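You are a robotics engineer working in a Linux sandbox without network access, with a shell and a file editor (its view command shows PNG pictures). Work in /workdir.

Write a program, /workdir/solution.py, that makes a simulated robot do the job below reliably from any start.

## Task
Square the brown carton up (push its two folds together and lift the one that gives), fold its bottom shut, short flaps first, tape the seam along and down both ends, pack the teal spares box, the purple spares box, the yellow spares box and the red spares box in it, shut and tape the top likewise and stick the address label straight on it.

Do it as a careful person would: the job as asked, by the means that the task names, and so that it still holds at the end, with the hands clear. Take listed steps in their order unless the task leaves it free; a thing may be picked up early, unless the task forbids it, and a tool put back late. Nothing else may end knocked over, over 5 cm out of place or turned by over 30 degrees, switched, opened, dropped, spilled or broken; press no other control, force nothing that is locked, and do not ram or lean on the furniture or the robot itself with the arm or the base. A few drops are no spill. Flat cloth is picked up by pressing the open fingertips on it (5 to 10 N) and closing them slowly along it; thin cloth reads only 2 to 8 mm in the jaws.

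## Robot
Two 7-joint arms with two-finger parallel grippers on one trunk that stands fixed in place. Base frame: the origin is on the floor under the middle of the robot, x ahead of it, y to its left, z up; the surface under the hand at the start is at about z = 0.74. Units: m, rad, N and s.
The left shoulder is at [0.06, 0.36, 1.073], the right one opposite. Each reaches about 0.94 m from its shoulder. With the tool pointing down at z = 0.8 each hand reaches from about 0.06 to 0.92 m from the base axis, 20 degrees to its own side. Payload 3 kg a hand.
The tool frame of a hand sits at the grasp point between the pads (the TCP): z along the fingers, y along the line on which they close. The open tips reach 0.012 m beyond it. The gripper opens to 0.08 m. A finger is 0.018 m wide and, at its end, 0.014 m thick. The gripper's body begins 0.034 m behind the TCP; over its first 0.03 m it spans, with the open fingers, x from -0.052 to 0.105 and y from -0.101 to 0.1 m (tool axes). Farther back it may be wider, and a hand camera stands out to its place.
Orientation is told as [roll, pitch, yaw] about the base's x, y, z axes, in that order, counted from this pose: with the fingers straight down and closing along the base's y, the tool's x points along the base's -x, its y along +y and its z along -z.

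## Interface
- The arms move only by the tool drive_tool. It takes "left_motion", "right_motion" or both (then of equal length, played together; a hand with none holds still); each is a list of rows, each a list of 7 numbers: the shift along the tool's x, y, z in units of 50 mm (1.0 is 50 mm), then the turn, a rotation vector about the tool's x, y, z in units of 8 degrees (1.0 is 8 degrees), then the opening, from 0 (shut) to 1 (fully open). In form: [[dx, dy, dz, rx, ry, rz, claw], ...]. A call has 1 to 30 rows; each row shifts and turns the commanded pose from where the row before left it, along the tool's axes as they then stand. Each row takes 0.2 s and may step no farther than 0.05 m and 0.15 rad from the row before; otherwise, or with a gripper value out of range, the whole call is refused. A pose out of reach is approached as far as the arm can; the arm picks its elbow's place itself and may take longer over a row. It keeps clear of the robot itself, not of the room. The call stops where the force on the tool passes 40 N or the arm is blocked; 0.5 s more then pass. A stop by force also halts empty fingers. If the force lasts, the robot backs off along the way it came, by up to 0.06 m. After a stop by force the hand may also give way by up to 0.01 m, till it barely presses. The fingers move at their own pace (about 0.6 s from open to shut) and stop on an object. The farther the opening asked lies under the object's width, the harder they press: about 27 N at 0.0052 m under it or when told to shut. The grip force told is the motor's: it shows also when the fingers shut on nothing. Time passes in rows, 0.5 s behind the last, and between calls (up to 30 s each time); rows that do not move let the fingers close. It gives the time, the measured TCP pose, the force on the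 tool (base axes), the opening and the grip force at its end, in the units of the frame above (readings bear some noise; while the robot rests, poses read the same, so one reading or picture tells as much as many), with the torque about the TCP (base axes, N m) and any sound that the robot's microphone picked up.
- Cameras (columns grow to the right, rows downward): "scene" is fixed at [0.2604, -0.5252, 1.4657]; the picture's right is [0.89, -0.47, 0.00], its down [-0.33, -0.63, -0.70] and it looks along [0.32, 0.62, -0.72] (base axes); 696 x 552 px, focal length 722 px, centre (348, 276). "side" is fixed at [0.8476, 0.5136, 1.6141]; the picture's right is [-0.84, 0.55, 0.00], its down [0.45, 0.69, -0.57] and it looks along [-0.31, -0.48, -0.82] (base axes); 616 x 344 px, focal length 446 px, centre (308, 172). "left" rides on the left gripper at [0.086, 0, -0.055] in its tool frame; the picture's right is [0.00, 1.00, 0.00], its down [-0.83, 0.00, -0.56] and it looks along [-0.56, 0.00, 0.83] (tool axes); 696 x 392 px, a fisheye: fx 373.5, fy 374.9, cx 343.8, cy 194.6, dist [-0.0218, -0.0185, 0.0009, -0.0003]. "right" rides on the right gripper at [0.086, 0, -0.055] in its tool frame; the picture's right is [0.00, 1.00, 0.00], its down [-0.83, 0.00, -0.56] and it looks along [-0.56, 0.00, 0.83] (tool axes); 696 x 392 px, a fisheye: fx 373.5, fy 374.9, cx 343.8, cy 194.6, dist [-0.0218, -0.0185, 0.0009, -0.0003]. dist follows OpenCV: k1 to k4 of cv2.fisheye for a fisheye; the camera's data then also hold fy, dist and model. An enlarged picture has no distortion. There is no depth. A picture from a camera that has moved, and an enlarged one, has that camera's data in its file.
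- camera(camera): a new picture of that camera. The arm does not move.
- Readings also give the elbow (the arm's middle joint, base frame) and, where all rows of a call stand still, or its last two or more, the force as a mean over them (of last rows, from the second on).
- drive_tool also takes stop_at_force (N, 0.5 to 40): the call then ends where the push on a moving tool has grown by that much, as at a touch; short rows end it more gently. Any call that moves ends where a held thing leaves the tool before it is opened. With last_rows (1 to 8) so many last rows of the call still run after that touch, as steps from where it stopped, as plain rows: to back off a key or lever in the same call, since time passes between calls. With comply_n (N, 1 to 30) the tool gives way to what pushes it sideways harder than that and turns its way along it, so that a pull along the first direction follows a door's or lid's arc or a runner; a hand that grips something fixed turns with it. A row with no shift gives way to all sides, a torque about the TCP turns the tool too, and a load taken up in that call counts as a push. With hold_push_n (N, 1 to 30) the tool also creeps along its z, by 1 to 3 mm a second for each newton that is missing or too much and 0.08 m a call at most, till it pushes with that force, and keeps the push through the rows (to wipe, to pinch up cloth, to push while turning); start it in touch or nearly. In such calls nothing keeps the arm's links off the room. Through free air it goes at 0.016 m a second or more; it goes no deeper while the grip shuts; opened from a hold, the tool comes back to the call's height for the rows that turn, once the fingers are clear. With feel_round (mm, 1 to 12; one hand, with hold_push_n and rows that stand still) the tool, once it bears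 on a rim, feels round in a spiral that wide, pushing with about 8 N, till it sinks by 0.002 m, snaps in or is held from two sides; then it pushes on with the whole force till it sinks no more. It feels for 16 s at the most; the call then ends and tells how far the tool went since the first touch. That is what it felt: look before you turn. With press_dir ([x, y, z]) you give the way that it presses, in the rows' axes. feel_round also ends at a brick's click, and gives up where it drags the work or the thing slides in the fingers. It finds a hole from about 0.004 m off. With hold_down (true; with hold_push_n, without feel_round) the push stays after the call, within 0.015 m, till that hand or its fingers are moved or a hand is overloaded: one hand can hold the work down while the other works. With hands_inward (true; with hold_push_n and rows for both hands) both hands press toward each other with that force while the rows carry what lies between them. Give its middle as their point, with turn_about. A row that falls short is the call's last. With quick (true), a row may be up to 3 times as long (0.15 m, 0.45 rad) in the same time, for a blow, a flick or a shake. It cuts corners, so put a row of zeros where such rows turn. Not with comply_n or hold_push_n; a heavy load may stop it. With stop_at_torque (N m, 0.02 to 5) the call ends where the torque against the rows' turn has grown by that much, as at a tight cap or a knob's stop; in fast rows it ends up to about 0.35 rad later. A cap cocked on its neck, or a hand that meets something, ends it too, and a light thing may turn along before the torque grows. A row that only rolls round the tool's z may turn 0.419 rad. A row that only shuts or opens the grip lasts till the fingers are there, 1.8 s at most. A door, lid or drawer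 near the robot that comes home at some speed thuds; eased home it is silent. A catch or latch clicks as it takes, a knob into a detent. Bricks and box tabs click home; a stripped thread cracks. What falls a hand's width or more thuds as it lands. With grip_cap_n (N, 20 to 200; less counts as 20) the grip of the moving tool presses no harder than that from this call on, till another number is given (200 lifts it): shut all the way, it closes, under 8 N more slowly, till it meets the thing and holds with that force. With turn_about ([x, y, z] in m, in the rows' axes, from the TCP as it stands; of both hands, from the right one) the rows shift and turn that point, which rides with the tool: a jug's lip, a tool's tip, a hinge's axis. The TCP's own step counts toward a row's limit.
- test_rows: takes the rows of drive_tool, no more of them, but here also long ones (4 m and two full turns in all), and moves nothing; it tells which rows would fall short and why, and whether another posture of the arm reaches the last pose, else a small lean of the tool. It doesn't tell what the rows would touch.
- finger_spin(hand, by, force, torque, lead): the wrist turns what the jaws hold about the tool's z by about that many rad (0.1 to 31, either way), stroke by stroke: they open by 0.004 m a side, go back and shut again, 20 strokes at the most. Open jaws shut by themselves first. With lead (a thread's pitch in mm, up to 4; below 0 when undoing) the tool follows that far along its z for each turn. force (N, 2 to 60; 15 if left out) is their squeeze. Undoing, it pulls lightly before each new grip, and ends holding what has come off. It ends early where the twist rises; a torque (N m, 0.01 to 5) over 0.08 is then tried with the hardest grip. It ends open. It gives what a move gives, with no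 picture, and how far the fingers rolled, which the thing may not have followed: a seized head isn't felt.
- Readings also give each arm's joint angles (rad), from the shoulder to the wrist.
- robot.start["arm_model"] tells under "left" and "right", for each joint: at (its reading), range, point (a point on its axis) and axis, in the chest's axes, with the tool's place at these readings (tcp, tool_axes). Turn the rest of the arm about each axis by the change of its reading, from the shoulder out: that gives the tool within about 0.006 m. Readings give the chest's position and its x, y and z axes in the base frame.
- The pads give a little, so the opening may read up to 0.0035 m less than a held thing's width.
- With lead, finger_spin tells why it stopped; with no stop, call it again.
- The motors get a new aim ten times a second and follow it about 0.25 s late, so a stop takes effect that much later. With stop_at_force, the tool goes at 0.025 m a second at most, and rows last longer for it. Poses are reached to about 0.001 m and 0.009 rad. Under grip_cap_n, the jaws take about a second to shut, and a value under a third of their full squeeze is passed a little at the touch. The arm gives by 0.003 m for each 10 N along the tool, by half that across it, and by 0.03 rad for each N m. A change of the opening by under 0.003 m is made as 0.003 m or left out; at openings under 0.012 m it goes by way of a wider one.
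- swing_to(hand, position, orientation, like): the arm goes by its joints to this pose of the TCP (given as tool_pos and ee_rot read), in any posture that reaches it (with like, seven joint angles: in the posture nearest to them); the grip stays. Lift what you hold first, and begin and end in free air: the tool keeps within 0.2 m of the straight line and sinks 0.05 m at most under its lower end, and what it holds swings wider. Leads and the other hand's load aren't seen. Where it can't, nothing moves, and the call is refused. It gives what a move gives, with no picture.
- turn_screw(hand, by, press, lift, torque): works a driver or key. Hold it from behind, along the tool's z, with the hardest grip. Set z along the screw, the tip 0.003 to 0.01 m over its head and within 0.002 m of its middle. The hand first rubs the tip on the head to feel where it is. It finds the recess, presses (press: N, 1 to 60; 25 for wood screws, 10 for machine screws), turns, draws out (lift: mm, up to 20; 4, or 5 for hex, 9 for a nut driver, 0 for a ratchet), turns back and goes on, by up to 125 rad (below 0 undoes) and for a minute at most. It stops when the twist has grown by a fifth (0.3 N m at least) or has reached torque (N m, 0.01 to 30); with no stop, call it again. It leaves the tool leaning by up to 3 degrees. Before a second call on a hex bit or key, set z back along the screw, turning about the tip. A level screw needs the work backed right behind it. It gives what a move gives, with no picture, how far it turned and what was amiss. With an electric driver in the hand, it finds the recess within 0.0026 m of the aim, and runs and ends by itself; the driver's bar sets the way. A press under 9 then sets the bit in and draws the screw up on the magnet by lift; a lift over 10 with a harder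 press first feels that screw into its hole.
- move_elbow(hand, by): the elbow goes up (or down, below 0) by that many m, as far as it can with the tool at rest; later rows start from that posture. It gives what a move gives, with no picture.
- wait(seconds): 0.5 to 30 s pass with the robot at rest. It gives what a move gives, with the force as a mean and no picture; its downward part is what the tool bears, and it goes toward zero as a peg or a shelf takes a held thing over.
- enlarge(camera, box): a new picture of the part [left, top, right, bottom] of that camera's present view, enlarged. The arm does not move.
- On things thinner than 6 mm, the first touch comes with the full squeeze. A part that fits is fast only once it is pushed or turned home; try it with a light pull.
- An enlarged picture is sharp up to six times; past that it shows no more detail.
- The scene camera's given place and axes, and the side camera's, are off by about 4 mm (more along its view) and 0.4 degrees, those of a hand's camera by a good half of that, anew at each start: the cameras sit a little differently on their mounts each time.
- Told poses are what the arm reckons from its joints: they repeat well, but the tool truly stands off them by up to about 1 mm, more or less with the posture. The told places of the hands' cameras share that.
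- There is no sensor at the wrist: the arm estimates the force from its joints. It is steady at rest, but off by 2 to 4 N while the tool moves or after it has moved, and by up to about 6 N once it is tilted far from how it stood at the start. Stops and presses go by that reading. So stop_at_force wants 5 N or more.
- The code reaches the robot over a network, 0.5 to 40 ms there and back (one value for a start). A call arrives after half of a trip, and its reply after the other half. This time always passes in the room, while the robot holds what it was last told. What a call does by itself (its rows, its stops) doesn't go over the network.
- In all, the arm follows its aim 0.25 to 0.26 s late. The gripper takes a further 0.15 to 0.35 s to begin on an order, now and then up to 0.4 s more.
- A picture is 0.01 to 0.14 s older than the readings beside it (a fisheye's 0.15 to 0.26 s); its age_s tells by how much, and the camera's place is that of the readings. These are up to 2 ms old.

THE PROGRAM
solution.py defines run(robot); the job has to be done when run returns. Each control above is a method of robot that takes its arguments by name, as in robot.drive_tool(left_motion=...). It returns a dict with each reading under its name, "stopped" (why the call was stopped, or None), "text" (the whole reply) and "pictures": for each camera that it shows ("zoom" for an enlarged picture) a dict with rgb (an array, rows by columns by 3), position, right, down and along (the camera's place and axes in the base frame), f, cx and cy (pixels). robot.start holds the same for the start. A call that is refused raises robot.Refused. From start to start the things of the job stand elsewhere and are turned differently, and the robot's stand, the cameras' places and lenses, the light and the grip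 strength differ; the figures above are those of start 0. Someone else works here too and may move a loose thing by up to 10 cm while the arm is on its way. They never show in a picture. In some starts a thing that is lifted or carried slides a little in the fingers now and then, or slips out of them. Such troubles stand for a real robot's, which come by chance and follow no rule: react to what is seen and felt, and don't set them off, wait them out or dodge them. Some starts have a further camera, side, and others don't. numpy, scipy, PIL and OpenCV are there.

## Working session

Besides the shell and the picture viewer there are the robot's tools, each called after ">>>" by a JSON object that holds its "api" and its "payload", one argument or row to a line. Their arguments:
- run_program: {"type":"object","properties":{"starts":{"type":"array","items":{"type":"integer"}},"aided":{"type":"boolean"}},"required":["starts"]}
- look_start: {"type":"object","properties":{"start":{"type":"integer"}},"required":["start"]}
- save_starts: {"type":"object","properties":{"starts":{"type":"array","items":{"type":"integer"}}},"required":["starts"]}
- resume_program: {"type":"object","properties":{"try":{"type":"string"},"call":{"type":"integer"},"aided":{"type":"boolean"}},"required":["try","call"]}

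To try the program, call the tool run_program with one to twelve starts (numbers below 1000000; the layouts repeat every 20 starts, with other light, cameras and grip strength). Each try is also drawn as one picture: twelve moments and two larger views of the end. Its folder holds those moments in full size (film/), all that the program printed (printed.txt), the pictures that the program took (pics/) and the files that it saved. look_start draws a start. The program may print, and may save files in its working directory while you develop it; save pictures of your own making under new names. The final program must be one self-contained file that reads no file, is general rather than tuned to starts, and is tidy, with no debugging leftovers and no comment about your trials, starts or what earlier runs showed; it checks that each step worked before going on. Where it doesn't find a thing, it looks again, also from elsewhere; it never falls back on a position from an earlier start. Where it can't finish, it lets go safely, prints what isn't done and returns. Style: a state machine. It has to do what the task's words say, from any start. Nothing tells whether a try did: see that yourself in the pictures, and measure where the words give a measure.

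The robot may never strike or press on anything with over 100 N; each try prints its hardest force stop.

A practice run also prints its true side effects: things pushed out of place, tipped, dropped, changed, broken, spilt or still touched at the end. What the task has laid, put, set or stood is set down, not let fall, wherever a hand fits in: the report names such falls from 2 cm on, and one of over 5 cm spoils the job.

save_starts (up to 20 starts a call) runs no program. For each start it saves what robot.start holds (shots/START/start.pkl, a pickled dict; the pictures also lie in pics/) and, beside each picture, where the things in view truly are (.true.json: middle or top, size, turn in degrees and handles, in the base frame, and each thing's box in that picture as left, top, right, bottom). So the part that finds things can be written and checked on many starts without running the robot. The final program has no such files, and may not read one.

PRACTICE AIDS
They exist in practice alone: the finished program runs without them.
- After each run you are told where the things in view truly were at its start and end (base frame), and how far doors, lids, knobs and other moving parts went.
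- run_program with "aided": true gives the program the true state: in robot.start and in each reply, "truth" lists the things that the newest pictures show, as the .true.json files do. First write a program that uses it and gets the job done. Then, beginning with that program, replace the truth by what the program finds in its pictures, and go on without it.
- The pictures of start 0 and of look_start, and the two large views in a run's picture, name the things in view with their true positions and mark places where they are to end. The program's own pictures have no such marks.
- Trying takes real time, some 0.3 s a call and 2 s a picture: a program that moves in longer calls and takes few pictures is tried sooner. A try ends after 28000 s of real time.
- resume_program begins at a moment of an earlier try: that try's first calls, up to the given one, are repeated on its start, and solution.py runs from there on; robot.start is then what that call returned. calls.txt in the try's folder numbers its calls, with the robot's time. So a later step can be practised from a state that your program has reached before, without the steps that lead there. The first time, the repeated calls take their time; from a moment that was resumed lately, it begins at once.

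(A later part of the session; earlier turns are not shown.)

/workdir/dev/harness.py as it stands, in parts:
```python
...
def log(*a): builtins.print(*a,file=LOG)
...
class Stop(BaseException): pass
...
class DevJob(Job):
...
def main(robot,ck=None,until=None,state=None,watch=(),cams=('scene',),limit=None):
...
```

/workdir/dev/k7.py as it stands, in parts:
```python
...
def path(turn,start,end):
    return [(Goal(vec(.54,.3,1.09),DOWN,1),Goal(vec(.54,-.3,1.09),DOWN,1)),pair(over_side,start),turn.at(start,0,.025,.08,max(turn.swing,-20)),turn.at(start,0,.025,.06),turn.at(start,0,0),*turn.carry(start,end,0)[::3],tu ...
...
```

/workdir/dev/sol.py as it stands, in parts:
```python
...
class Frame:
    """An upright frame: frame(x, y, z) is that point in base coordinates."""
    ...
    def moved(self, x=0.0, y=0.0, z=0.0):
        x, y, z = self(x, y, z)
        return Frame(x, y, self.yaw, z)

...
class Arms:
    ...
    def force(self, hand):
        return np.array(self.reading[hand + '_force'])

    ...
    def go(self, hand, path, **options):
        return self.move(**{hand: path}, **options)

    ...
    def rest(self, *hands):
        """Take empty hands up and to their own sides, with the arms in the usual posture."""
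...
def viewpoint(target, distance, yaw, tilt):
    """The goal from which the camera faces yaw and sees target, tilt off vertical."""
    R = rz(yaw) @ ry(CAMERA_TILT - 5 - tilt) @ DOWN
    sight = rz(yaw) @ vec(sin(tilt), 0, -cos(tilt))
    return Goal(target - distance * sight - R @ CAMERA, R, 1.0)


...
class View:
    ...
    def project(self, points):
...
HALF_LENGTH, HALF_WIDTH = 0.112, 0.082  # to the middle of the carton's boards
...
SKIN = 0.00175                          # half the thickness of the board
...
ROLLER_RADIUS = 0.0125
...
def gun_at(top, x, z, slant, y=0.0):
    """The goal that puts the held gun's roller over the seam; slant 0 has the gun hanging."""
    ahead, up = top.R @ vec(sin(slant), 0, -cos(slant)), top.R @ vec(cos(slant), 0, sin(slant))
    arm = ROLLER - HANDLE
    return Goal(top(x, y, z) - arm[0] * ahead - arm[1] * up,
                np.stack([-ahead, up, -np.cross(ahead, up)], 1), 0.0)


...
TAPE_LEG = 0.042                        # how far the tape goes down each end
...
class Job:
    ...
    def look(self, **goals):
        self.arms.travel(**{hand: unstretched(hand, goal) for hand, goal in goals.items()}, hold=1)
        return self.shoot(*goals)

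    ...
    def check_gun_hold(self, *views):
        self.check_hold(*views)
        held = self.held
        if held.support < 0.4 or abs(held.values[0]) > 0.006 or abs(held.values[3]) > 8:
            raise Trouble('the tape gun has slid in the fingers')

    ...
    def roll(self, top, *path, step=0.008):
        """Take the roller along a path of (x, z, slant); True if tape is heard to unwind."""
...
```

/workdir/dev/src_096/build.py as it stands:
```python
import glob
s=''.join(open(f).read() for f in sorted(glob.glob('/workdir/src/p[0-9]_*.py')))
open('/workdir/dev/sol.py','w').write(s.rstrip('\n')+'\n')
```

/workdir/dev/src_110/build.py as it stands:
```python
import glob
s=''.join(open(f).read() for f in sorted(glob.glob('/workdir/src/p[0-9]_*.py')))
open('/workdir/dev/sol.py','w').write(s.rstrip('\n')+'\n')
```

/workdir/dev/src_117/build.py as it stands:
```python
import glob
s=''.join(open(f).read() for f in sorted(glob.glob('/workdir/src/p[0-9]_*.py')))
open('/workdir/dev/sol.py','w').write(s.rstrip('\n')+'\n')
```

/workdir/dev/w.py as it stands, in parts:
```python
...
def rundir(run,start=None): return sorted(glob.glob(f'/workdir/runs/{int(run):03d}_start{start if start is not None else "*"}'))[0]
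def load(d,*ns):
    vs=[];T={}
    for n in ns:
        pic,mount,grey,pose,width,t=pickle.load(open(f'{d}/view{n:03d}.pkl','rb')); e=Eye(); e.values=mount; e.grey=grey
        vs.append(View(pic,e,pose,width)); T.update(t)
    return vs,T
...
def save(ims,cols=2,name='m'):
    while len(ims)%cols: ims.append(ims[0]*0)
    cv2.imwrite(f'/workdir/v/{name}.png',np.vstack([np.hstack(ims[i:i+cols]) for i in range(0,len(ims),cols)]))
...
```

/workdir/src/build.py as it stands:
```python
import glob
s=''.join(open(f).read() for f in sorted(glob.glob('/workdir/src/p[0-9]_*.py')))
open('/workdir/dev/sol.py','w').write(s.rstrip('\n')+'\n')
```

```bash
cd /workdir; for d in runs/116_start7{0,1,2,3,4,5,6,7,8,9} runs/118_start87; do echo $d; grep "tape_far_end" $d/trace.txt | sed -E 's/ q\[[^]]*\] el\[[^]]*\]//g; s/ T\[[^]]*\]//; s/^([0-9]+) [0-9]+s tape_far_end:([0-9]+)>roll:[0-9]+ R\[[^]]*\]/\2/; s/ w0[^ ]* g[^ ]*//' | grep -v "^[0-9]* [0-9]*s" | awk '{printf "%s|", $0} END{print ""}' | sed -E "s/\['rip[^]]*\]/RIP/g; s/F\[([^ ]*) ([^ ]*) ([^]]*)\]/\1,\3/g; s/  +/ /g" | cut -c1-600; done
```

```text
runs/116_start70
1994 -0.1,-4.4 |1996 1.7,-4.5 |1996 3.0,-4.6 RIP |1999 4.4,-4.8 |2000 1.2,-4.4 RIP |2002 -1.7,-1.6 RIP |2004 -0.2,15.5 |2007 0.4,12.3 RIP |1994 0.3,-7.0 |1996 2.8,-6.2 |1996 4.5,-6.2 RIP |1999 5.2,-5.3 |2000 1.6,-5.0 RIP |2002 -0.9,-6.7 |2004 0.4,9.5 |2007 1.4,4.2 RIP |
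runs/116_start71
1994 -0.7,-3.8 |1996 3.7,-3.4 |1996 3.9,-4.5 RIP |1999 5.9,-3.7 |2000 2.9,-1.7 RIP |2002 -0.7,-5.3 |2004 0.5,11.3 |2007 0.7,7.1 RIP |1994 0.0,-5.4 |1996 1.6,-5.1 |1996 2.8,-4.8 RIP |1999 4.6,-4.2 |2000 1.5,-2.0 RIP |2002 -0.5,-4.8 RIP |2004 -0.3,6.0 |2007 0.9,7.4 RIP |
runs/116_start72
1994 2.9,-5.3 |1996 5.2,-6.2 |1996 6.3,-6.2 RIP |1999 7.9,-6.1 |2000 5.7,-3.1 RIP |2002 2.9,-4.2 |2004 4.6,10.0 |2007 4.7,9.4 RIP |1994 3.7,-4.4 |1996 6.8,-4.4 |1996 7.5,-4.3 RIP |1999 8.6,-4.7 |2000 5.8,-1.6 RIP |2002 2.7,-4.0 RIP |2004 4.4,8.8 |2007 6.3,7.1 RIP |
runs/116_start73
1994 0.8,-1.5 |1996 4.7,-2.8 |1996 5.2,-2.9 RIP |1999 5.5,-2.6 |2000 3.3,-0.8 RIP |2002 1.3,-3.0 |2004 2.4,11.2 |2007 0.7,12.9 RIP |1994 0.8,-1.9 |1996 2.7,-2.0 RIP |1999 5.5,-1.8 |2000 2.3,-0.3 RIP |2002 0.7,-2.2 |2004 1.2,10.5 |2007 2.5,12.0 RIP |
runs/116_start74
1994 0.8,-2.1 |1996 3.2,-3.7 |1996 5.0,-2.8 RIP |1999 5.8,-4.3 |2000 1.8,0.1 RIP |2002 -1.4,1.7 |2004 1.2,19.7 |2007 1.5,13.0 RIP |1994 -1.9,-1.4 |1996 2.6,-2.5 RIP |1999 4.4,-2.8 |2000 3.0,-1.3 RIP |2002 0.4,-0.2 |2004 1.9,16.6 |2007 1.1,13.7 RIP |
runs/116_start75
1994 3.7,-5.7 |1996 7.1,-6.0 |1996 7.4,-6.3 |1996 8.4,-6.0 RIP |1999 8.1,-6.5 |2000 5.7,-4.1 RIP |2002 3.5,-5.4 |2004 4.6,9.3 RIP |2007 5.4,6.8 RIP |1994 4.6,-6.3 |1996 6.9,-6.5 |1996 7.2,-6.2 |1996 7.9,-5.9 RIP |1999 8.6,-5.9 |2000 5.6,-5.3 RIP |2002 3.9,-6.8 |2004 5.6,9.8 RIP |2007 5.4,6.6 RIP |
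runs/116_start76
1994 2.9,-7.3 |1996 7.0,-7.2 RIP |1999 9.9,-4.6 |2000 4.6,-3.3 RIP |2002 1.4,-6.0 |2004 3.6,8.8 |2007 3.4,5.3 RIP |1994 3.6,-4.9 |1996 6.6,-5.8 |1996 5.9,-5.6 RIP |1999 8.9,-5.4 |2000 3.5,-6.6 RIP |2002 0.6,-6.2 |2004 3.6,2.0 RIP |2007 2.8,8.9 RIP |
runs/116_start77
1994 0.0,-3.4 |1996 2.4,-4.1 |1996 4.3,-3.5 |1996 4.9,-3.9 RIP |1999 5.1,-2.3 |2000 2.7,-2.4 RIP |2002 0.2,4.4 RIP |2004 -0.3,19.7 |2007 1.2,17.7 RIP |1994 -1.5,-1.8 |1996 2.4,-2.8 |1996 2.6,-3.0 |1996 3.8,-2.5 RIP |1999 3.6,-2.9 |2000 3.0,-2.4 RIP |2002 0.3,-2.6 |2004 1.5,12.5 RIP |2007 1.8,6.5 RIP |
runs/116_start78
1994 -2.6,-3.5 |1996 0.9,-4.3 RIP |1999 2.1,-3.6 |2000 0.6,-2.0 RIP |2002 -3.0,-0.6 |2004 -1.2,18.1 |2007 -0.6,10.7 RIP |1994 -1.4,-5.0 |1996 -1.4,-6.1 |1996 0.2,-5.3 RIP |1999 2.1,-5.6 |2000 -2.1,-2.0 RIP |2002 -3.5,-4.0 |2004 -1.5,6.0 RIP |2007 -2.2,9.2 RIP |
runs/116_start79
1994 -1.3,-1.4 |1996 2.5,-1.1 |1996 3.6,-0.8 RIP |1999 5.0,-1.2 |2000 1.7,-1.8 RIP |2002 -0.2,2.9 RIP |2004 1.8,18.8 |2007 -0.1,18.2 RIP |1994 -1.9,-2.6 |1996 0.2,-3.2 RIP |1999 3.1,-3.1 |2000 0.5,-0.8 RIP |2002 -1.9,-2.6 |2004 -0.8,8.3 RIP |2007 -0.1,10.9 RIP |
runs/118_start87
2004 -2.2,-5.4 |2006 1.0,-7.2 RIP |2009 2.1,-6.3 |2010 0.6,-4.7 RIP |2012 -2.3,-6.1 |2014 -1.2,8.5 |2017 -1.4,6.4 RIP |2004 -2.8,-6.3 |2006 1.3,-5.6 RIP |2009 2.8,-5.6 |2010 1.1,-5.8 RIP |2012 -2.0,-4.1 |2014 -0.9,12.0 |2017 -2.9,7.8 RIP |
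```

```bash
cd /workdir; ls runs/118_start86/pics | sed -n '/^4[3-6]/p' | tr '\n' ' '; ls runs/118_start86/film; cat dev/montage.py | head -30; sed -n 1,40p dev/w.py
```

```text
439_left.json 439_left.png 440_right.json 440_right.png 442_left.json 442_left.png 443_right.json 443_right.png 453_left.json 453_left.png 454_right.json 454_right.png 458_right.json 458_right.png 460_right.json 460_right.png 466_right.json 466_right.png 00_0s.png
01_36s.png
02_114s.png
03_165s.png
04_268s.png
05_377s.png
06_526s.png
07_728s.png
08_1023s.png
09_1196s.png
10_1399s.png
11_1606s.png
import sys, pickle, numpy as np, cv2
def montage(ims, cols, scale=1.0, labels=None):
    ims=[cv2.resize(i,None,fx=scale,fy=scale,interpolation=cv2.INTER_AREA if scale<1 else cv2.INTER_CUBIC) for i in ims]
    h=max(i.shape[0] for i in ims); w=max(i.shape[1] for i in ims)
    rows=(len(ims)+cols-1)//cols
    out=np.zeros((rows*h,cols*w,3),np.uint8)
    for k,i in enumerate(ims):
        r,c=divmod(k,cols)
        out[r*h:r*h+i.shape[0],c*w:c*w+i.shape[1]]=i
        if labels: cv2.putText(out,str(labels[k]),(c*w+4,r*h+16),cv2.FONT_HERSHEY_SIMPLEX,0.5,(0,255,255),1,cv2.LINE_AA)
    return out
if __name__=='__main__':
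    out=sys.argv[1]; cols=int(sys.argv[2]); sc=float(sys.argv[3])
    fs=sys.argv[4:]
    cv2.imwrite(out,montage([cv2.imread(f) for f in fs],cols,sc,[f.split('/')[-1][:-4] for f in fs]))
"""offline helpers: load saved views of a run"""
import sys,pickle,glob,time; sys.path.insert(0,'/workdir/dev')
from sol import *
np.set_printoptions(precision=4,suppress=True,linewidth=200)
def rundir(run,start=None): return sorted(glob.glob(f'/workdir/runs/{int(run):03d}_start{start if start is not None else "*"}'))[0]
def load(d,*ns):
    vs=[];T={}
    for n in ns:
        pic,mount,grey,pose,width,t=pickle.load(open(f'{d}/view{n:03d}.pkl','rb')); e=Eye(); e.values=mount; e.grey=grey
        vs.append(View(pic,e,pose,width)); T.update(t)
    return vs,T
def draw(v,things,k=1.5,flip=True):
    im=cv2.resize(v.picture['rgb'][...,::-1],None,fx=k,fy=k,interpolation=cv2.INTER_CUBIC); im[cv2.resize(v.open,im.shape[1::-1])<.5]//=2
    for t in things:
        for j in range(len(t.parts())):
            o=Outline(t,j,v,3)
            for a in getattr(o,'missing',[]): cv2.circle(im,tuple(np.round((a+.5)*k-.5).astype(int)),1,(255,0,255),-1)
            if len(o.edge):
                for a,e in zip(o.pixels(),o.errors()): cv2.circle(im,tuple(np.round((a+.5)*k-.5).astype(int)),1,(0,255,0) if abs(e)<1 else (0,0,255) if e>0 else (255,0,0),-1)
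    return im[::-1,::-1].copy() if flip and v.picture['down'][2]>0 else im
def save(ims,cols=2,name='m'):
    while len(ims)%cols: ims.append(ims[0]*0)
    cv2.imwrite(f'/workdir/v/{name}.png',np.vstack([np.hstack(ims[i:i+cols]) for i in range(0,len(ims),cols)]))
def ck(d,n): return pickle.load(open(f'{d}/ck{n:03d}.pkl','rb'))[1]
_oi=Outline.__init__
def draw2(v,things,k=2,box=None):
    im=cv2.resize(v.picture['rgb'][...,::-1],None,fx=k,fy=k,interpolation=cv2.INTER_CUBIC); im[cv2.resize(v.open,im.shape[1::-1])<.5]//=2
    for t in things:
        for c,f in t.parts():
            m=cv2.resize(v.cover(t.frame.to_base(f)),im.shape[1::-1],interpolation=cv2.INTER_LINEAR)>.5
            cs,_=cv2.findContours(m.astype(np.uint8),cv2.RETR_LIST,cv2.CHAIN_APPROX_NONE)
            for q in cs:
                for p in q[::4,0]: im[p[1],p[0]]=(0,255,0)
    if box is not None:
        c=(v.project(box[0])*k).astype(int); h=box[1]; im=cv2.copyMakeBorder(im,h,h,h,h,0)[c[1]:c[1]+2*h,c[0]:c[0]+2*h]
    return im[::-1,::-1].copy() if v.picture['down'][2]>0 else im
```

```bash
cd /workdir; cat > dev/wall.py <<'E'
from w import *
run,st=sys.argv[1:3]; d=rundir(run,st); ims=[]
top=Frame(float(sys.argv[3]),float(sys.argv[4]),float(sys.argv[5]),float(sys.argv[6]))
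for n in map(int,sys.argv[7:]):
    (v,),T=load(d,n)
    c=v.project(top(0.114,0,-0.03)).astype(int); h=70
    im=cv2.copyMakeBorder(v.picture['rgb'][...,::-1],h,h,h,h,0)[c[1]:c[1]+2*h,c[0]:c[0]+2*h]
    if im.shape[:2]!=(2*h,2*h): continue
    im=cv2.resize(im,None,fx=2.4,fy=2.4,interpolation=cv2.INTER_CUBIC); im=cv2.convertScaleAbs(im,alpha=1.4); cv2.putText(im,str(n),(3,14),0,.5,(255,255,255)); ims.append(im)
save(ims,3)
E
cd dev; ls ../runs/118_start86/view4[0-9][0-9].pkl | sed 's/.*view//' | tr '\n' ' '; python3 wall.py 118 86 0.525 -0.095 28 0.845 408 409 431 442 456 457 479 503 504
```

```text
408.pkl 409.pkl 413.pkl 415.pkl 421.pkl 424.pkl 425.pkl 427.pkl 431.pkl 442.pkl 444.pkl 450.pkl 456.pkl 457.pkl 461.pkl 463.pkl 469.pkl 472.pkl 473.pkl 475.pkl 479.pkl 489.pkl 491.pkl 497.pkl 
```

View /workdir/v/m.png

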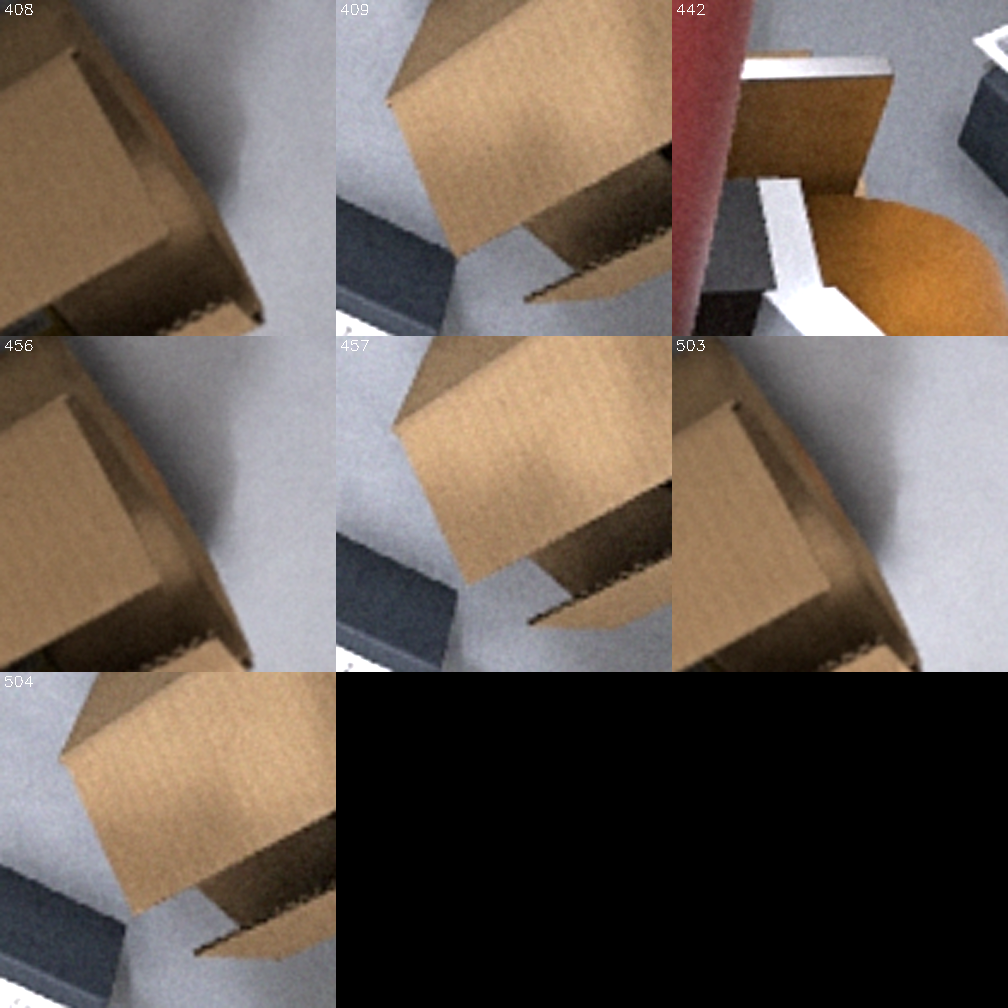

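```bash
cd /workdir; sed -n 120,200p dev/harness.py; grep -h "rip\|snap" runs/116_start7[0-3]/trace.txt | sed -E 's/.*(\[.(rip|snap)[^]]*\]).*/\1/' | sort | uniq -c; dev/T 118 86 142 160
```

```text
    job=DevJob(Spy(robot,n)); job.until=until
    if ck:
        st,d,job.arms.aim,job.arms.grip=pickle.load(open(ck,'rb')); vars(job).update(d); job.until=until; job.state=getattr(job,state or st)
        job.gun.__dict__.setdefault('failed_grasps',[])
        job.arms.resting['right'][1]=job.place.origin[1]-.22
        if job.gun_place is None: job.gun_place=Gun(*job.gun.values)
    try: job.run()
    except Stop: pass
    except Exception: log(traceback.format_exc()); raise
    log('END done',job.done,{k:v for k,v in job.visits.items() if v>2},f'{job.robot.t:.0f}s')

def gun_truth(s):
    s.robot.camera(camera='right'); g=s.robot.T.get('red tape gun'); return {k:g[k] for k in('centre','yaw','tilt','handles')}
_ffg=Job.find_fallen_gun
def ffg(s):
    s.robot.T.pop('red tape gun',None); GD.clear()
    try: g=_ffg(s)
    finally: t=s.robot.T.get('red tape gun'); log('      TRUE',t and [t[k] for k in('centre','yaw','tilt','handles')])
    log('      FALLEN',r(g.point(vec(0,0,.029))),r(g.values[2:],0),r(g.point(vec(-.093,-.017,.029))),f's{g.support:.2f}',GL); return g
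DevJob.find_fallen_gun=ffg
DROPS=[]
def drops(s):
    log(f'[{s.robot.n}|{s.robot.t:.0f}s] drops')
    if not DROPS: raise Stop()
    s.look_at_flaps((88,50)); s.arms.rest(*HANDS)
    u=DROPS.pop(0); s.visits.clear(); top=s.carton.top.moved(z=SKIN); arms=s.arms
    gun=s.gun; way=lifting(gun,None); old=sol.lifting
    if u<1: sol.lifting=lambda t,g:[tipped(t,v) for v in np.linspace(0,u,8)]
    try: s.take_gun()
    finally: sol.lifting=old
    if u>1:
        P=[way[-1],gun_at(top,.06,.04,10,y=-.18),gun_at(top,.15,.03,0,y=-.05),gun_at(top,-.16,-.042,36,y=-.135),way[-1]]
        k=int(u)-1; a,b=P[k],P[k+1]; f=u-int(u)
        if k>=1: arms.go('right',a if k==1 else [P[1],a])
        arms.go('right',Goal(a.p+f*(b.p-a.p),a.R@(Rotation.from_matrix(a.R.T@b.R)**f).as_matrix()),hold=2)
    log('   DROP',u,r(arms.aim['right'][0])); p,R=arms.aim['right']
    s.held=None; s.gun.dropped=True
    try: arms.go('right',Goal(grip=.4))
    except Trouble as t: log('   (drop)',t)
    arms.go('right',Goal(p-.04*R[:,2]),step=.05); arms.wait(2)
    return s.drops
DevJob.drops=drops
GL=[]; GD={}
_lk=FallenGun.likeness
def lk(g,v):
    x=_lk(g,v); GD[id(g)]=(round(float(x),2),*[int(a) for a in g.values[2:]]); GL[:]=sorted(GD.values())[-1:-4:-1]; return x
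FallenGun.likeness=lk
_rd=Job.reach_down
def rd(s,h,g):
    if sys._getframe(1).f_code.co_name=='right_gun': log('      PLAN grip',g.grip,r(g.p),'z',r(g.R[:,2],1),'x',r(g.R[:,0],1))
    return _rd(s,h,g)
DevJob.reach_down=rd
     39 ['rip']
      5 ['rip, rip']
      5 ['rip, rip, rip']
      3 ['rip, rip, rip, rip']
      8 ['snap']
143 roll:1995 R[.456 -.135 1.108] F[5.0 .9 13.1] T[.57 .22 .62] w.0221 g2.5 ['rip, rip, rip'] 
144 roll:1995 R[.311 -.214 1.026] F[3.7 -2.6 -5.8] T[.53 .22 .6] w.0221 g2.7  
145 roll:1995 R[.308 -.216 1.021] F[2.7 .1 -4.7] T[.42 .22 .55] w.0221 g21.0  
147 roll:1995 R[.287 -.227 .997] F[1.9 -2.7 -4.8] T[.39 .07 .52] w.0221 g21.2  
148 roll:1995 R[.296 -.221 .997] F[.7 -3.2 -4.5] T[-.02 .4 .92] w.0228 g21.3 ['rip'] 
149 roll:1995 R[.297 -.221 .965] F[-.8 -3.3 -3.7] T[.13 .32 .57] w.0228 g21.3 ['rip'] 
150 roll:1995 R[.358 -.188 1.038] F[.7 -2.4 -6.4] T[.4 .17 .36] w.0228 g2.7  
151 roll:1995 R[.361 -.187 1.037] F[1.7 .4 -5.8] T[.36 .16 .59] w.0228 g2.9  
152 roll:1995 R[.363 -.186 1.038] F[2.9 -.4 -5.3] T[.2 .08 .62] w.0228 g21.0  
153 roll:1995 R[.364 -.186 1.038] F[3.4 -1.2 -3.9] T[.09 .01 .7] w.0228 g21.5  
154 roll:1995 R[.366 -.185 1.037] F[.5 -2.5 -3.2] T[.09 .14 .51] w.0228 g21.4 ['snap'] 
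155 roll:1995 R[.333 -.202 1.037] F[3.0 -.5 -5.7] T[.61 -.11 .66] w.0228 g2.9  
156 tape:1986 L[.503 -.033 1.04] F[.5 -.1 .1] T[.17 .1 .21] w.0795 g.0 R[.396 -.32 1.038] F[3.6 .5 -5.5] T[.3 .0 .63] w.0228 g21.2  
158 put_down:1621 R[.621 -.392 .939] F[2.8 -.9 -5.8] T[.22 -.03 .66] w.0221 g2.8  
160 put_down:1626 R[.667 -.472 .806] F[-1.0 1.3 -2.2] T[-.07 .21 .16] w.0221 g21.1  
```

```bash
cd /workdir; cat > dev/x1.py <<'E'
import harness,sol,cv2
from harness import *
def snap(s,tag,top):
    p=s.robot.start['pictures']['side'] if 'side' in s.robot.start['pictures'] else s.robot.camera(camera='side')['pictures']['side']
    q=(top(0.114,0,-0.03)-p['position'])@np.array([p['right'],p['down'],p['along']]).T; u,v=q[:2]/q[2]*p['f']+(p['cx'],p['cy'])
    z=s.robot._r.enlarge(camera='side',box=[int(u-50),int(v-45),int(u+50),int(v+35)])['pictures']['zoom']; s.robot.n+=1
    cv2.imwrite(f'x_{s.robot.n:03d}_{tag}.png',z['rgb'][...,::-1])
def tape_far_end(self,top):
    arms, r, wall = self.arms, ROLLER_RADIUS, HALF_LENGTH + SKIN
    arms.go('right', [gun_at(top, 0.15, 0.03, 0, y=-0.05), gun_at(top, 0.15, -0.03, 5)])
    self.check_gun_hold()
    self.roll(top, (wall + r + 0.006, -TAPE_LEG, 5)); snap(self,'before',top)
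    for x in wall + r - np.arange(0.005, 0.016, 0.002):
        if self.roll(top, (x, -TAPE_LEG, 5), step=0.004):
            break
    snap(self,'rip',top)
    x -= 0.004
    self.roll(top, (x, -TAPE_LEG, 5)); snap(self,'in',top)
    log('up',self.roll(top, (x, 0.004, 5))); snap(self,'up',top)
    log('over',self.roll(top, (x, r + 0.003, 5), (wall - 0.012, r + 0.003, 5), step=0.004)); snap(self,'over',top)
    free = arms.force('right')[2]
    log('down',self.roll(top, (wall - 0.014, r - 0.005, 5), step=0.004))
    push = arms.force('right')[2] - free
    self.held.values[0] -= np.clip(push - 12, -10, 10) * 0.0004
    log('along',self.roll(top, (wall - 0.018, r - 0.005, 5), (0.07, r - 0.005, 5))); snap(self,'along',top)
    raise Stop()
DevJob.tape_far_end=tape_far_end
E
python3 src/build.py; cat > solution.py <<'E'
import sys; sys.path.insert(0,'/workdir/dev')
import harness,x1
def run(robot): harness.main(robot,ck='/workdir/runs/118_start86/ck406.pkl')
E
```

```text
(no output)
```

>>> {"api": "resume_program", "payload": {
  "try": "118_start86",
  "call": 406,
  "aided": true
}}

```text
start 86: the program ran to its end; ended at 947 s after 47 calls; force stops 0; side effects: spares back top is still touched; spares front top is still touched; sc gun is still touched; picture: runs/119_start86/film.png
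truly, at the start (base frame, m): brown carton middle [0.48, -0.072, 0.742], turned -82.0 degrees; teal spares box middle [0.64, 0.364, 0.76], turned -93.0 degrees; brown carton inside top [0.436, -0.078, 0.823], turned -82.0 degrees; purple spares box middle [0.578, 0.242, 0.761], turned -102.0 degrees; yellow spares box middle [0.463, 0.169, 0.756], turned 165.0 degrees; red spares box middle [0.465, 0.268, 0.752], turned 159.0 degrees; address label middle [0.759, 0.119, 0.815], turned -130.0 degrees; brown carton back top flap middle [0.593, -0.218, 0.751], turned to 0.0 degrees (shut 90.0, open 0.0); brown carton right top flap middle [0.593, -0.248, 0.745], turned to -0.0 degrees (shut 90.0, open 0.0); brown carton front top flap middle [0.571, -0.059, 0.742], turned to 0.0 degrees (shut 90.0, open 0.0); brown carton left top flap middle [0.563, -0.03, 0.748], turned to 0.0 degrees (shut 90.0, open 0.0); brown carton back wall middle [0.502, -0.23, 0.751], turned to 178.0 degrees (shut 90.0, open 0.0); brown carton right wall middle [0.506, -0.26, 0.745], turned to 2.0 degrees (shut 90.0, open 0.0); brown carton left wall middle [0.476, -0.042, 0.748], turned to 2.0 degrees (shut 90.0, open 0.0); brown carton back bottom flap middle [0.412, -0.243, 0.751], turned to 0.0 degrees (shut 90.0, open 0.0); brown carton right bottom flap middle [0.42, -0.272, 0.745], turned to -0.0 degrees (shut 90.0, open 0.0)
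truly, at the end (base frame, m): brown carton middle [0.484, -0.023, 0.792], turned 29.0 degrees; teal spares box middle [0.545, -0.126, 0.763], turned -151.0 degrees; yellow spares box middle [0.544, -0.122, 0.799], turned -151.0 degrees; red spares box middle [0.506, -0.057, 0.798], turned 29.0 degrees; address label middle [0.759, 0.119, 0.815], turned -130.0 degrees; brown carton left top flap middle [0.464, -0.126, 0.838], turned to 91.5 degrees (shut 90.0, open 0.0); brown carton front top flap middle [0.504, -0.059, 0.843], turned to 90.3 degrees (shut 90.0, open 0.0); brown carton back top flap middle [0.549, -0.127, 0.843], turned to 90.5 degrees (shut 90.0, open 0.0); red tape gun middle [0.623, -0.04, 1.002], turned 42.0 degrees; brown carton left wall middle [0.429, -0.147, 0.792], turned to 87.6 degrees (shut 90.0, open 0.0); brown carton right top flap middle [0.59, -0.06, 0.835], turned to 96.2 degrees (shut 90.0, open 0.0); brown carton back wall middle [0.569, -0.163, 0.792], turned to 92.4 degrees (shut 90.0, open 0.0); brown carton right bottom flap middle [0.59, -0.06, 0.746], turned to 90.4 degrees (shut 90.0, open 0.0); brown carton right wall middle [0.625, -0.039, 0.792], turned to 87.6 degrees (shut 90.0, open 0.0); label feeder middle [0.779, 0.103, 0.777], turned -130.0 degrees; carton leaflet middle [0.974, -0.135, 0.873], turned -90.0 degrees
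truly, parts that move: brown carton back top flap turns from 90 (shut) to 0 (open) degrees: 0 at the start, -36 to 90.5 on the way, 90.5 at the end; brown carton right top flap turns from 90 (shut) to 0 (open) degrees: -0 at the start, -0 to 157.8 on the way, 96.2 at the end; brown carton front top flap turns from 90 (shut) to 0 (open) degrees: 0 at the start, -35.9 to 90.3 on the way, 90.3 at the end; brown carton left top flap turns from 90 (shut) to 0 (open) degrees: 0 at the start, 0 to 144.1 on the way, 91.5 at the end; brown carton back wall turns from 90 (shut) to 0 (open) degrees: 178 at the start, 45 to 178 on the way, 92.4 at the end; brown carton right wall turns from 90 (shut) to 0 (open) degrees: 2 at the start, 2 to 135 on the way, 87.6 at the end; brown carton left wall turns from 90 (shut) to 0 (open) degrees: 2 at the start, 2 to 135 on the way, 87.6 at the end; brown carton back bottom flap turns from 90 (shut) to 0 (open) degrees: 0 at the start, -28.6 to 90.4 on the way, 90 at the end
```

```bash
cd /workdir; cp dev/good_117.py solution.py; tail -8 runs/119_start86/log.txt | cut -c1-160; dev/T 119 86 428 470; python3 dev/montage.py v/m.png 3 0.6 runs/119_start86/x_*.png
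```

```text
     425 held Gun [2.5 0.5 1.3 0.7 -0.1] s0.66 true[0.0 -0.0 1.0] tilt91
     427 near Carton/Ss[0.528 -0.092] [29.0 -2.0 88.0 88.0 53.0 53.0] s0.95 err[1.5 1.5] z0.792 yaw 29.0 ft=51 bt=50 lt=89 rt=96 lw=88 bw=92 lb=90 fb=90
     431 held Gun [2.5 0.8 1.4 0.7 0.1] s0.95 true[0.0 0.0 1.0] tilt91
up False
over False
down True
along True
END done 5 {('lay_down', 1, 4): 3} 947s
428 tape:1975 L[.5 -.109 .898] F[-1.3 -.6 3.7] T[.03 -.13 .24] w.0558 g.2  
429 tape:1976 L[.501 -.109 .858] F[.1 .3 13.4] T[.23 .03 .45] w.0545 g.1  
430 tape:1977 R[.676 -.012 .987] F[3.2 -2.0 -5.0] T[.4 .12 .45] w.0221 g21.0  
432 roll:1995 R[.661 -.021 .972] F[2.5 -1.1 -5.3] T[.52 .04 .43] w.0221 g21.3  
435 roll:1995 R[.652 -.026 .973] F[5.4 1.4 -4.8] T[.82 -.32 .51] w.0221 g2.9  
436 roll:1995 R[.65 -.026 .973] F[5.6 1.0 -3.3] T[.64 -.48 .56] w.0221 g21.3  
437 roll:1995 R[.648 -.028 .973] F[5.8 2.4 -4.2] T[.71 -.33 .62] w.0224 g21.1  
438 roll:1995 R[.647 -.029 .972] F[6.0 2.0 -3.7] T[.65 -.55 .44] w.0224 g21.0 ['rip'] 
441 roll:1995 R[.643 -.031 .973] F[6.4 .8 -5.5] T[.92 -.61 .55] w.0228 g21.0  
444 roll:1995 R[.643 -.031 1.018] F[4.9 .5 -4.8] T[.79 -.27 .35] w.0228 g2.3  
447 roll:1995 R[.634 -.036 1.03] F[4.5 -1.1 -4.9] T[.59 .02 .56] w.0221 g2.9  
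450 roll:1995 R[.633 -.035 1.029] F[5.5 -.6 12.2] T[.47 .04 .63] w.0221 g2.8 ['rip'] 
451 roll:1995 R[.606 -.05 1.029] F[4.2 -1.4 8.4] T[.59 .01 .76] w.0221 g2.9 ['rip'] 
```

View /workdir/v/m.png

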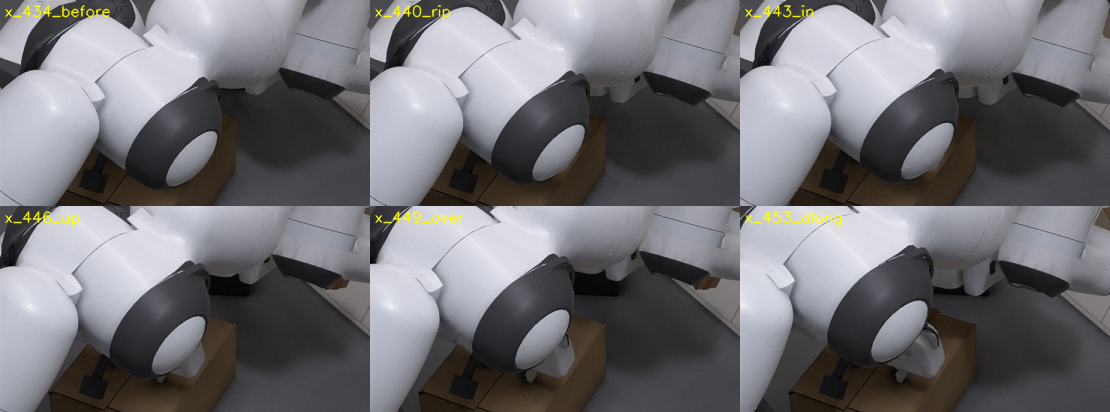

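```bash
cd /workdir; cat > dev/x1.py <<'E'
import harness,sol,cv2
from harness import *
def tape_far_end(self,top):
    arms, r, wall = self.arms, ROLLER_RADIUS, HALF_LENGTH + SKIN
    arms.go('right', [gun_at(top, 0.15, 0.03, 0, y=-0.05), gun_at(top, 0.15, -0.03, 5)])
    self.check_gun_hold()
    self.roll(top, (wall + r + 0.006, -TAPE_LEG, 5))
    for x in wall + r - np.arange(0.005, 0.016, 0.002):
        if self.roll(top, (x, -TAPE_LEG, 5), step=0.004):
            break
    x -= 0.004
    self.roll(top, (x, -TAPE_LEG, 5))
    log('up',self.roll(top, (x, 0.004, 5)))
    log('over',self.roll(top, (x, r + 0.003, 5), (wall - 0.012, r + 0.003, 5), step=0.004))
    free = arms.force('right')[2]
    log('down',self.roll(top, (wall - 0.014, r - 0.005, 5), step=0.004))
    push = arms.force('right')[2] - free
    self.held.values[0] -= np.clip(push - 12, -10, 10) * 0.0004
    log('along',self.roll(top, (wall - 0.018, r - 0.005, 5), (0.07, r - 0.005, 5)))
DevJob.tape_far_end=tape_far_end
def closeups(s):
    top=s.carton.top.moved(z=SKIN)
    for k,(hand,sg,yaw,tilt) in enumerate([('left',1,-150,45),('left',1,-100,45),('right',-1,30,45),('right',-1,80,45)]):
        try:
            v,=s.look(**{hand:viewpoint(top(sg*.114,0,-.015),.2,top.yaw+yaw,tilt)})
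            u,w=v.project(top(sg*.114,0,-.02))
            z=s.robot.enlarge(camera=hand,box=[int(u-110),int(w-90),int(u+110),int(w+90)])['pictures']['zoom']
            cv2.imwrite(f'x_{s.robot.n:03d}.png',z['rgb'][...,::-1])
        except Exception as e: log('closeup',e)
        s.arms.rest(hand)
    raise Stop()
DevJob.stick_label=closeups
DevJob.lay_down=closeups
E
cat > solution.py <<'E'
import sys; sys.path.insert(0,'/workdir/dev')
import harness,x1
def run(robot): harness.main(robot,ck='/workdir/runs/118_start86/ck406.pkl')
E
```

```text
(no output)
```

>>> {"api": "resume_program", "payload": {
  "try": "118_start86",
  "call": 406,
  "aided": true
}}

```text
start 86: the program ran to its end; ended at 1275 s after 210 calls; force stops 0; side effects: none; picture: runs/120_start86/film.png
truly, at the start (base frame, m): brown carton middle [0.48, -0.072, 0.742], turned -82.0 degrees; teal spares box middle [0.64, 0.364, 0.76], turned -93.0 degrees; brown carton inside top [0.436, -0.078, 0.823], turned -82.0 degrees; purple spares box middle [0.578, 0.242, 0.761], turned -102.0 degrees; yellow spares box middle [0.463, 0.169, 0.756], turned 165.0 degrees; red spares box middle [0.465, 0.268, 0.752], turned 159.0 degrees; address label middle [0.759, 0.119, 0.815], turned -130.0 degrees; brown carton back top flap middle [0.593, -0.218, 0.751], turned to 0.0 degrees (shut 90.0, open 0.0); brown carton right top flap middle [0.593, -0.248, 0.745], turned to -0.0 degrees (shut 90.0, open 0.0); brown carton front top flap middle [0.571, -0.059, 0.742], turned to 0.0 degrees (shut 90.0, open 0.0); brown carton left top flap middle [0.563, -0.03, 0.748], turned to 0.0 degrees (shut 90.0, open 0.0); brown carton back wall middle [0.502, -0.23, 0.751],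 turned to 178.0 degrees (shut 90.0, open 0.0); brown carton right wall middle [0.506, -0.26, 0.745], turned to 2.0 degrees (shut 90.0, open 0.0); brown carton left wall middle [0.476, -0.042, 0.748], turned to 2.0 degrees (shut 90.0, open 0.0); brown carton back bottom flap middle [0.412, -0.243, 0.751], turned to 0.0 degrees (shut 90.0, open 0.0); brown carton right bottom flap middle [0.42, -0.272, 0.745], turned to -0.0 degrees (shut 90.0, open 0.0)
truly, at the end (base frame, m): brown carton middle [0.484, -0.023, 0.792], turned 29.0 degrees; red spares box middle [0.506, -0.057, 0.798], turned 29.0 degrees; address label middle [0.759, 0.119, 0.815], turned -130.0 degrees; brown carton back top flap middle [0.549, -0.127, 0.843], turned to 90.2 degrees (shut 90.0, open 0.0); brown carton left top flap middle [0.463, -0.126, 0.839], turned to 90.0 degrees (shut 90.0, open 0.0); brown carton back wall middle [0.569, -0.163, 0.792], turned to 92.4 degrees (shut 90.0, open 0.0); brown carton front top flap middle [0.503, -0.059, 0.843], turned to 90.3 degrees (shut 90.0, open 0.0); brown carton left wall middle [0.429, -0.147, 0.792], turned to 87.6 degrees (shut 90.0, open 0.0); brown carton right top flap middle [0.589, -0.059, 0.835], turned to 96.1 degrees (shut 90.0, open 0.0); red tape gun middle [0.7, -0.459, 0.769], turned 5.0 degrees; brown carton left bottom flap middle [0.463, -0.126, 0.745], turned to 89.7 degrees (shut 90.0, open 0.0); brown carton right wall middle [0.624, -0.039, 0.792], turned to 87.6 degrees (shut 90.0, open 0.0); label feeder middle [0.779, 0.103, 0.777], turned -130.0 degrees
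truly, parts that move: brown carton back top flap turns from 90 (shut) to 0 (open) degrees: 0 at the start, 0 to 90.5 on the way, 90.2 at the end; brown carton right top flap turns from 90 (shut) to 0 (open) degrees: -0 at the start, -0 to 96.2 on the way, 96.1 at the end; brown carton front top flap turns from 90 (shut) to 0 (open) degrees: 0 at the start, 0 to 90.4 on the way, 90.3 at the end; brown carton left top flap turns from 90 (shut) to 0 (open) degrees: 0 at the start, 0 to 91.6 on the way, 90 at the end; brown carton back wall turns from 90 (shut) to 0 (open) degrees: 178 at the start, 92.4 to 178 on the way, 92.4 at the end; brown carton right wall turns from 90 (shut) to 0 (open) degrees: 2 at the start, 2 to 87.6 on the way, 87.6 at the end; brown carton left wall turns from 90 (shut) to 0 (open) degrees: 2 at the start, 2 to 87.6 on the way, 87.6 at the end; brown carton back bottom flap turns from 90 (shut) to 0 (open) degrees: 0 at the start, 0 to 90 on the way, 90 at the end
check_tape: the tape is not as it should be
tape: the carton has moved
```

```bash
cd /workdir; cp dev/good_117.py solution.py; grep -v "held\|near\|find" runs/120_start86/log.txt | cut -c1-160;  python3 dev/montage.py v/m.png 2 0.9 runs/120_start86/x_*.png
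```

```text
[406|884s] tape
up False
over False
    439 roll:1995 drive_tool ['snap, rip']  
down True
along True
    454 roll:1995 drive_tool ['snap']  
[469|1011s] check_tape
!! check_tape: the tape is not as it should be
[481|1025s] tape
     502 MOVED Carton/Ss[0.52 -0.097] [29.0 -1.0 88.0 88.0 84.0 82.0] s0.95 err[-6.7 -3.6] z0.792 yaw 29.0 lt=90 ft=90 bt=90 rt=96 lw=88 bw=92 rb=90
!! tape: the carton has moved
[517|1097s] tape
up False
over False
down True
along True
    569 roll:1995 drive_tool ['snap']  
[584|1227s] check_tape
closeup 'left_tool_pos'
closeup 'left_tool_pos'
closeup 'left_tool_pos'
closeup 'left_tool_pos'
END done 6 {('lay_down', 1, 4): 3, ('tape', 1, 0): 4} 1275s[ WARN:0@0.009] global loadsave.cpp:275 findDecoder imread_('runs/120_start86/x_*.png'): can't open/read file: check file path/integrity
Traceback (most recent call last):
  File "/workdir/dev/montage.py", line 15, in <module>
    cv2.imwrite(out,montage([cv2.imread(f) for f in fs],cols,sc,[f.split('/')[-1][:-4] for f in fs]))
                    ~~~~~~~^^^^^^^^^^^^^^^^^^^^^^^^^^^^^^^^^^^^^^^^^^^^^^^^^^^^^^^^^^^^^^^^^^^^^^^^^
  File "/workdir/dev/montage.py", line 3, in montage
    ims=[cv2.resize(i,None,fx=scale,fy=scale,interpolation=cv2.INTER_AREA if scale<1 else cv2.INTER_CUBIC) for i in ims]
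         ~~~~~~~~~~^^^^^^^^^^^^^^^^^^^^^^^^^^^^^^^^^^^^^^^^^^^^^^^^^^^^^^^^^^^^^^^^^^^^^^^^^^^^^^^^^^^^^^^
cv2.error: OpenCV(4.12.0) /io/opencv/modules/imgproc/src/resize.cpp:4208: error: (-215:Assertion failed) !ssize.empty() in function 'resize'
```

View /workdir/v/m.png

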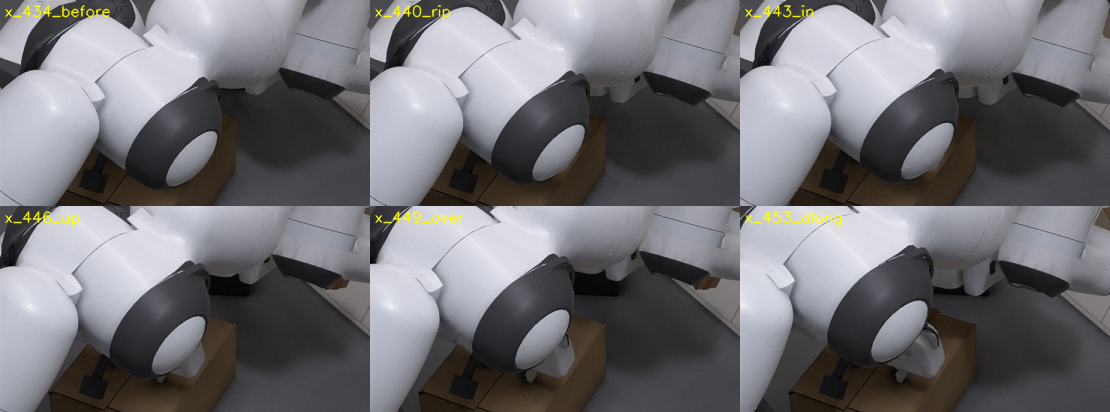

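```bash
cd /workdir/dev; ls ../runs/120_start86/view*.pkl | sed 's/.*view//;s/.pkl//' | tr '\n' ' '; python3 wall.py 120 86 0.526 -0.093 29 0.845 476 477 478 591 592 593; cd ..; dev/T 120 86 431 441; dev/T 120 86 546 556
```

```text
408 409 413 415 421 424 425 427 431 443 447 457 459 465 471 472 473 474 476 477 483 484 488 490 496 499 500 502 505 507 513 519 520 524 526 532 535 536 538 542 556 560 572 574 580 586 587 588 589 591 592 598 603 608 613 432 roll:1995 R[.657 -.021 .972] F[2.5 -1.0 -5.3] T[.68 .18 .51] w.0221 g21.4  
433 roll:1995 R[.648 -.026 .973] F[6.4 1.9 -6.2] T[.83 -.15 .64] w.0221 g2.9  
434 roll:1995 R[.647 -.027 .972] F[6.1 .4 -5.8] T[.87 -.2 .54] w.0221 g2.7  
435 roll:1995 R[.645 -.028 .972] F[7.1 -.6 -7.4] T[1.0 -.34 .51] w.0224 g2.9 ['rip'] 
436 roll:1995 R[.642 -.03 .973] F[6.2 1.0 -5.7] T[.76 -.53 .49] w.0224 g21.5  
437 roll:1995 R[.641 -.03 1.018] F[5.3 1.0 -3.9] T[.53 -.47 .47] w.0228 g21.1  
438 roll:1995 R[.631 -.036 1.029] F[4.6 -1.8 -5.9] T[.58 .19 .79] w.0221 g21.2  
439 roll:1995 R[.63 -.036 1.029] F[4.8 -1.4 12.7] T[.36 .07 .64] w.0221 g21.4 ['snap, rip'] 
440 roll:1995 R[.604 -.051 1.029] F[4.6 -2.1 6.3] T[.57 -.04 .62] w.0221 g21.2 ['rip'] 
441 tape:1978 L[.496 -.036 .89] F[.7 -2.3 1.5] T[.31 .03 .32] w.0795 g.1 ['rip'] 
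546 roll:1995 R[.647 -.026 .973] F[5.9 .4 -5.6] T[.93 -.37 .58] w.0221 g2.9  
547 roll:1995 R[.645 -.027 .973] F[7.0 1.3 -6.1] T[.97 -.46 .71] w.0224 g2.8  
548 roll:1995 R[.644 -.028 .973] F[7.7 1.0 -6.5] T[1.01 -.41 .73] w.0224 g2.8 ['rip'] 
549 roll:1995 R[.64 -.03 .974] F[7.2 .8 -6.1] T[1.01 -.31 .7] w.0228 g2.8  
550 roll:1995 R[.64 -.031 1.02] F[5.0 .5 -3.4] T[.63 -.03 .46] w.0228 g2.8  
551 roll:1995 R[.633 -.034 1.031] F[3.5 -.3 -5.4] T[.57 .26 .45] w.0221 g21.5  
552 roll:1995 R[.631 -.035 1.03] F[4.1 -.7 1.5] T[.6 .31 .44] w.0221 g2.6 ['rip'] 
553 roll:1995 R[.606 -.049 1.029] F[4.6 .6 9.0] T[.73 -.04 .51] w.0221 g2.6 ['rip'] 
554 tape:1978 L[.494 -.035 .891] F[.1 -1.5 .7] T[.37 .1 .27] w.0795 g.1  
555 tape:1980 L[.495 -.036 .86] F[-1.1 -1.5 1.9] T[.23 -.07 .48] w.0795 g.0  Traceback (most recent call last):
  File "/workdir/dev/wall.py", line 5, in <module>
    (v,),T=load(d,n)
           ~~~~^^^^^
  File "/workdir/dev/w.py", line 9, in load
    pic,mount,grey,pose,width,t=pickle.load(open(f'{d}/view{n:03d}.pkl','rb')); e=Eye(); e.values=mount; e.grey=grey
                                            ~~~~^^^^^^^^^^^^^^^^^^^^^^^^^^^^^
FileNotFoundError: [Errno 2] No such file or directory: '/workdir/runs/120_start86/view478.pkl'
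```

View /workdir/v/m.png

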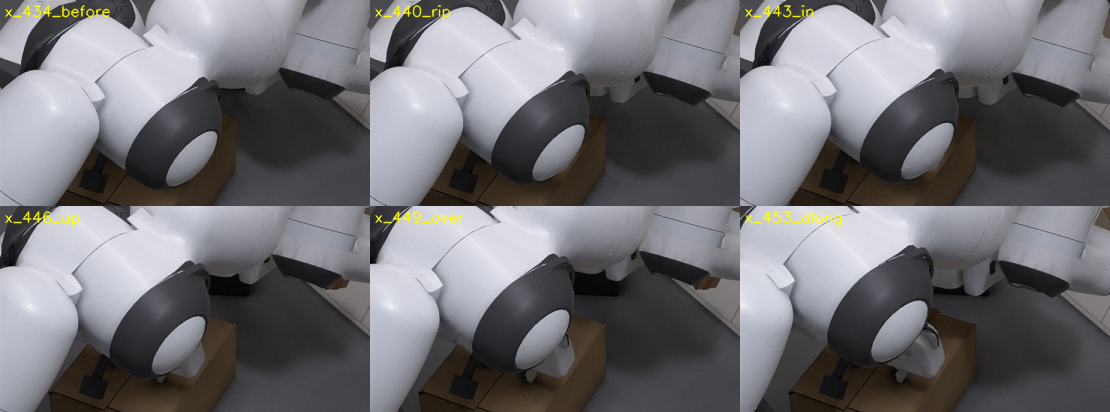

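```bash
cd /workdir/dev; python3 wall.py 120 86 0.526 -0.093 29 0.845 476 591 && echo ok
```

```text
ok
```

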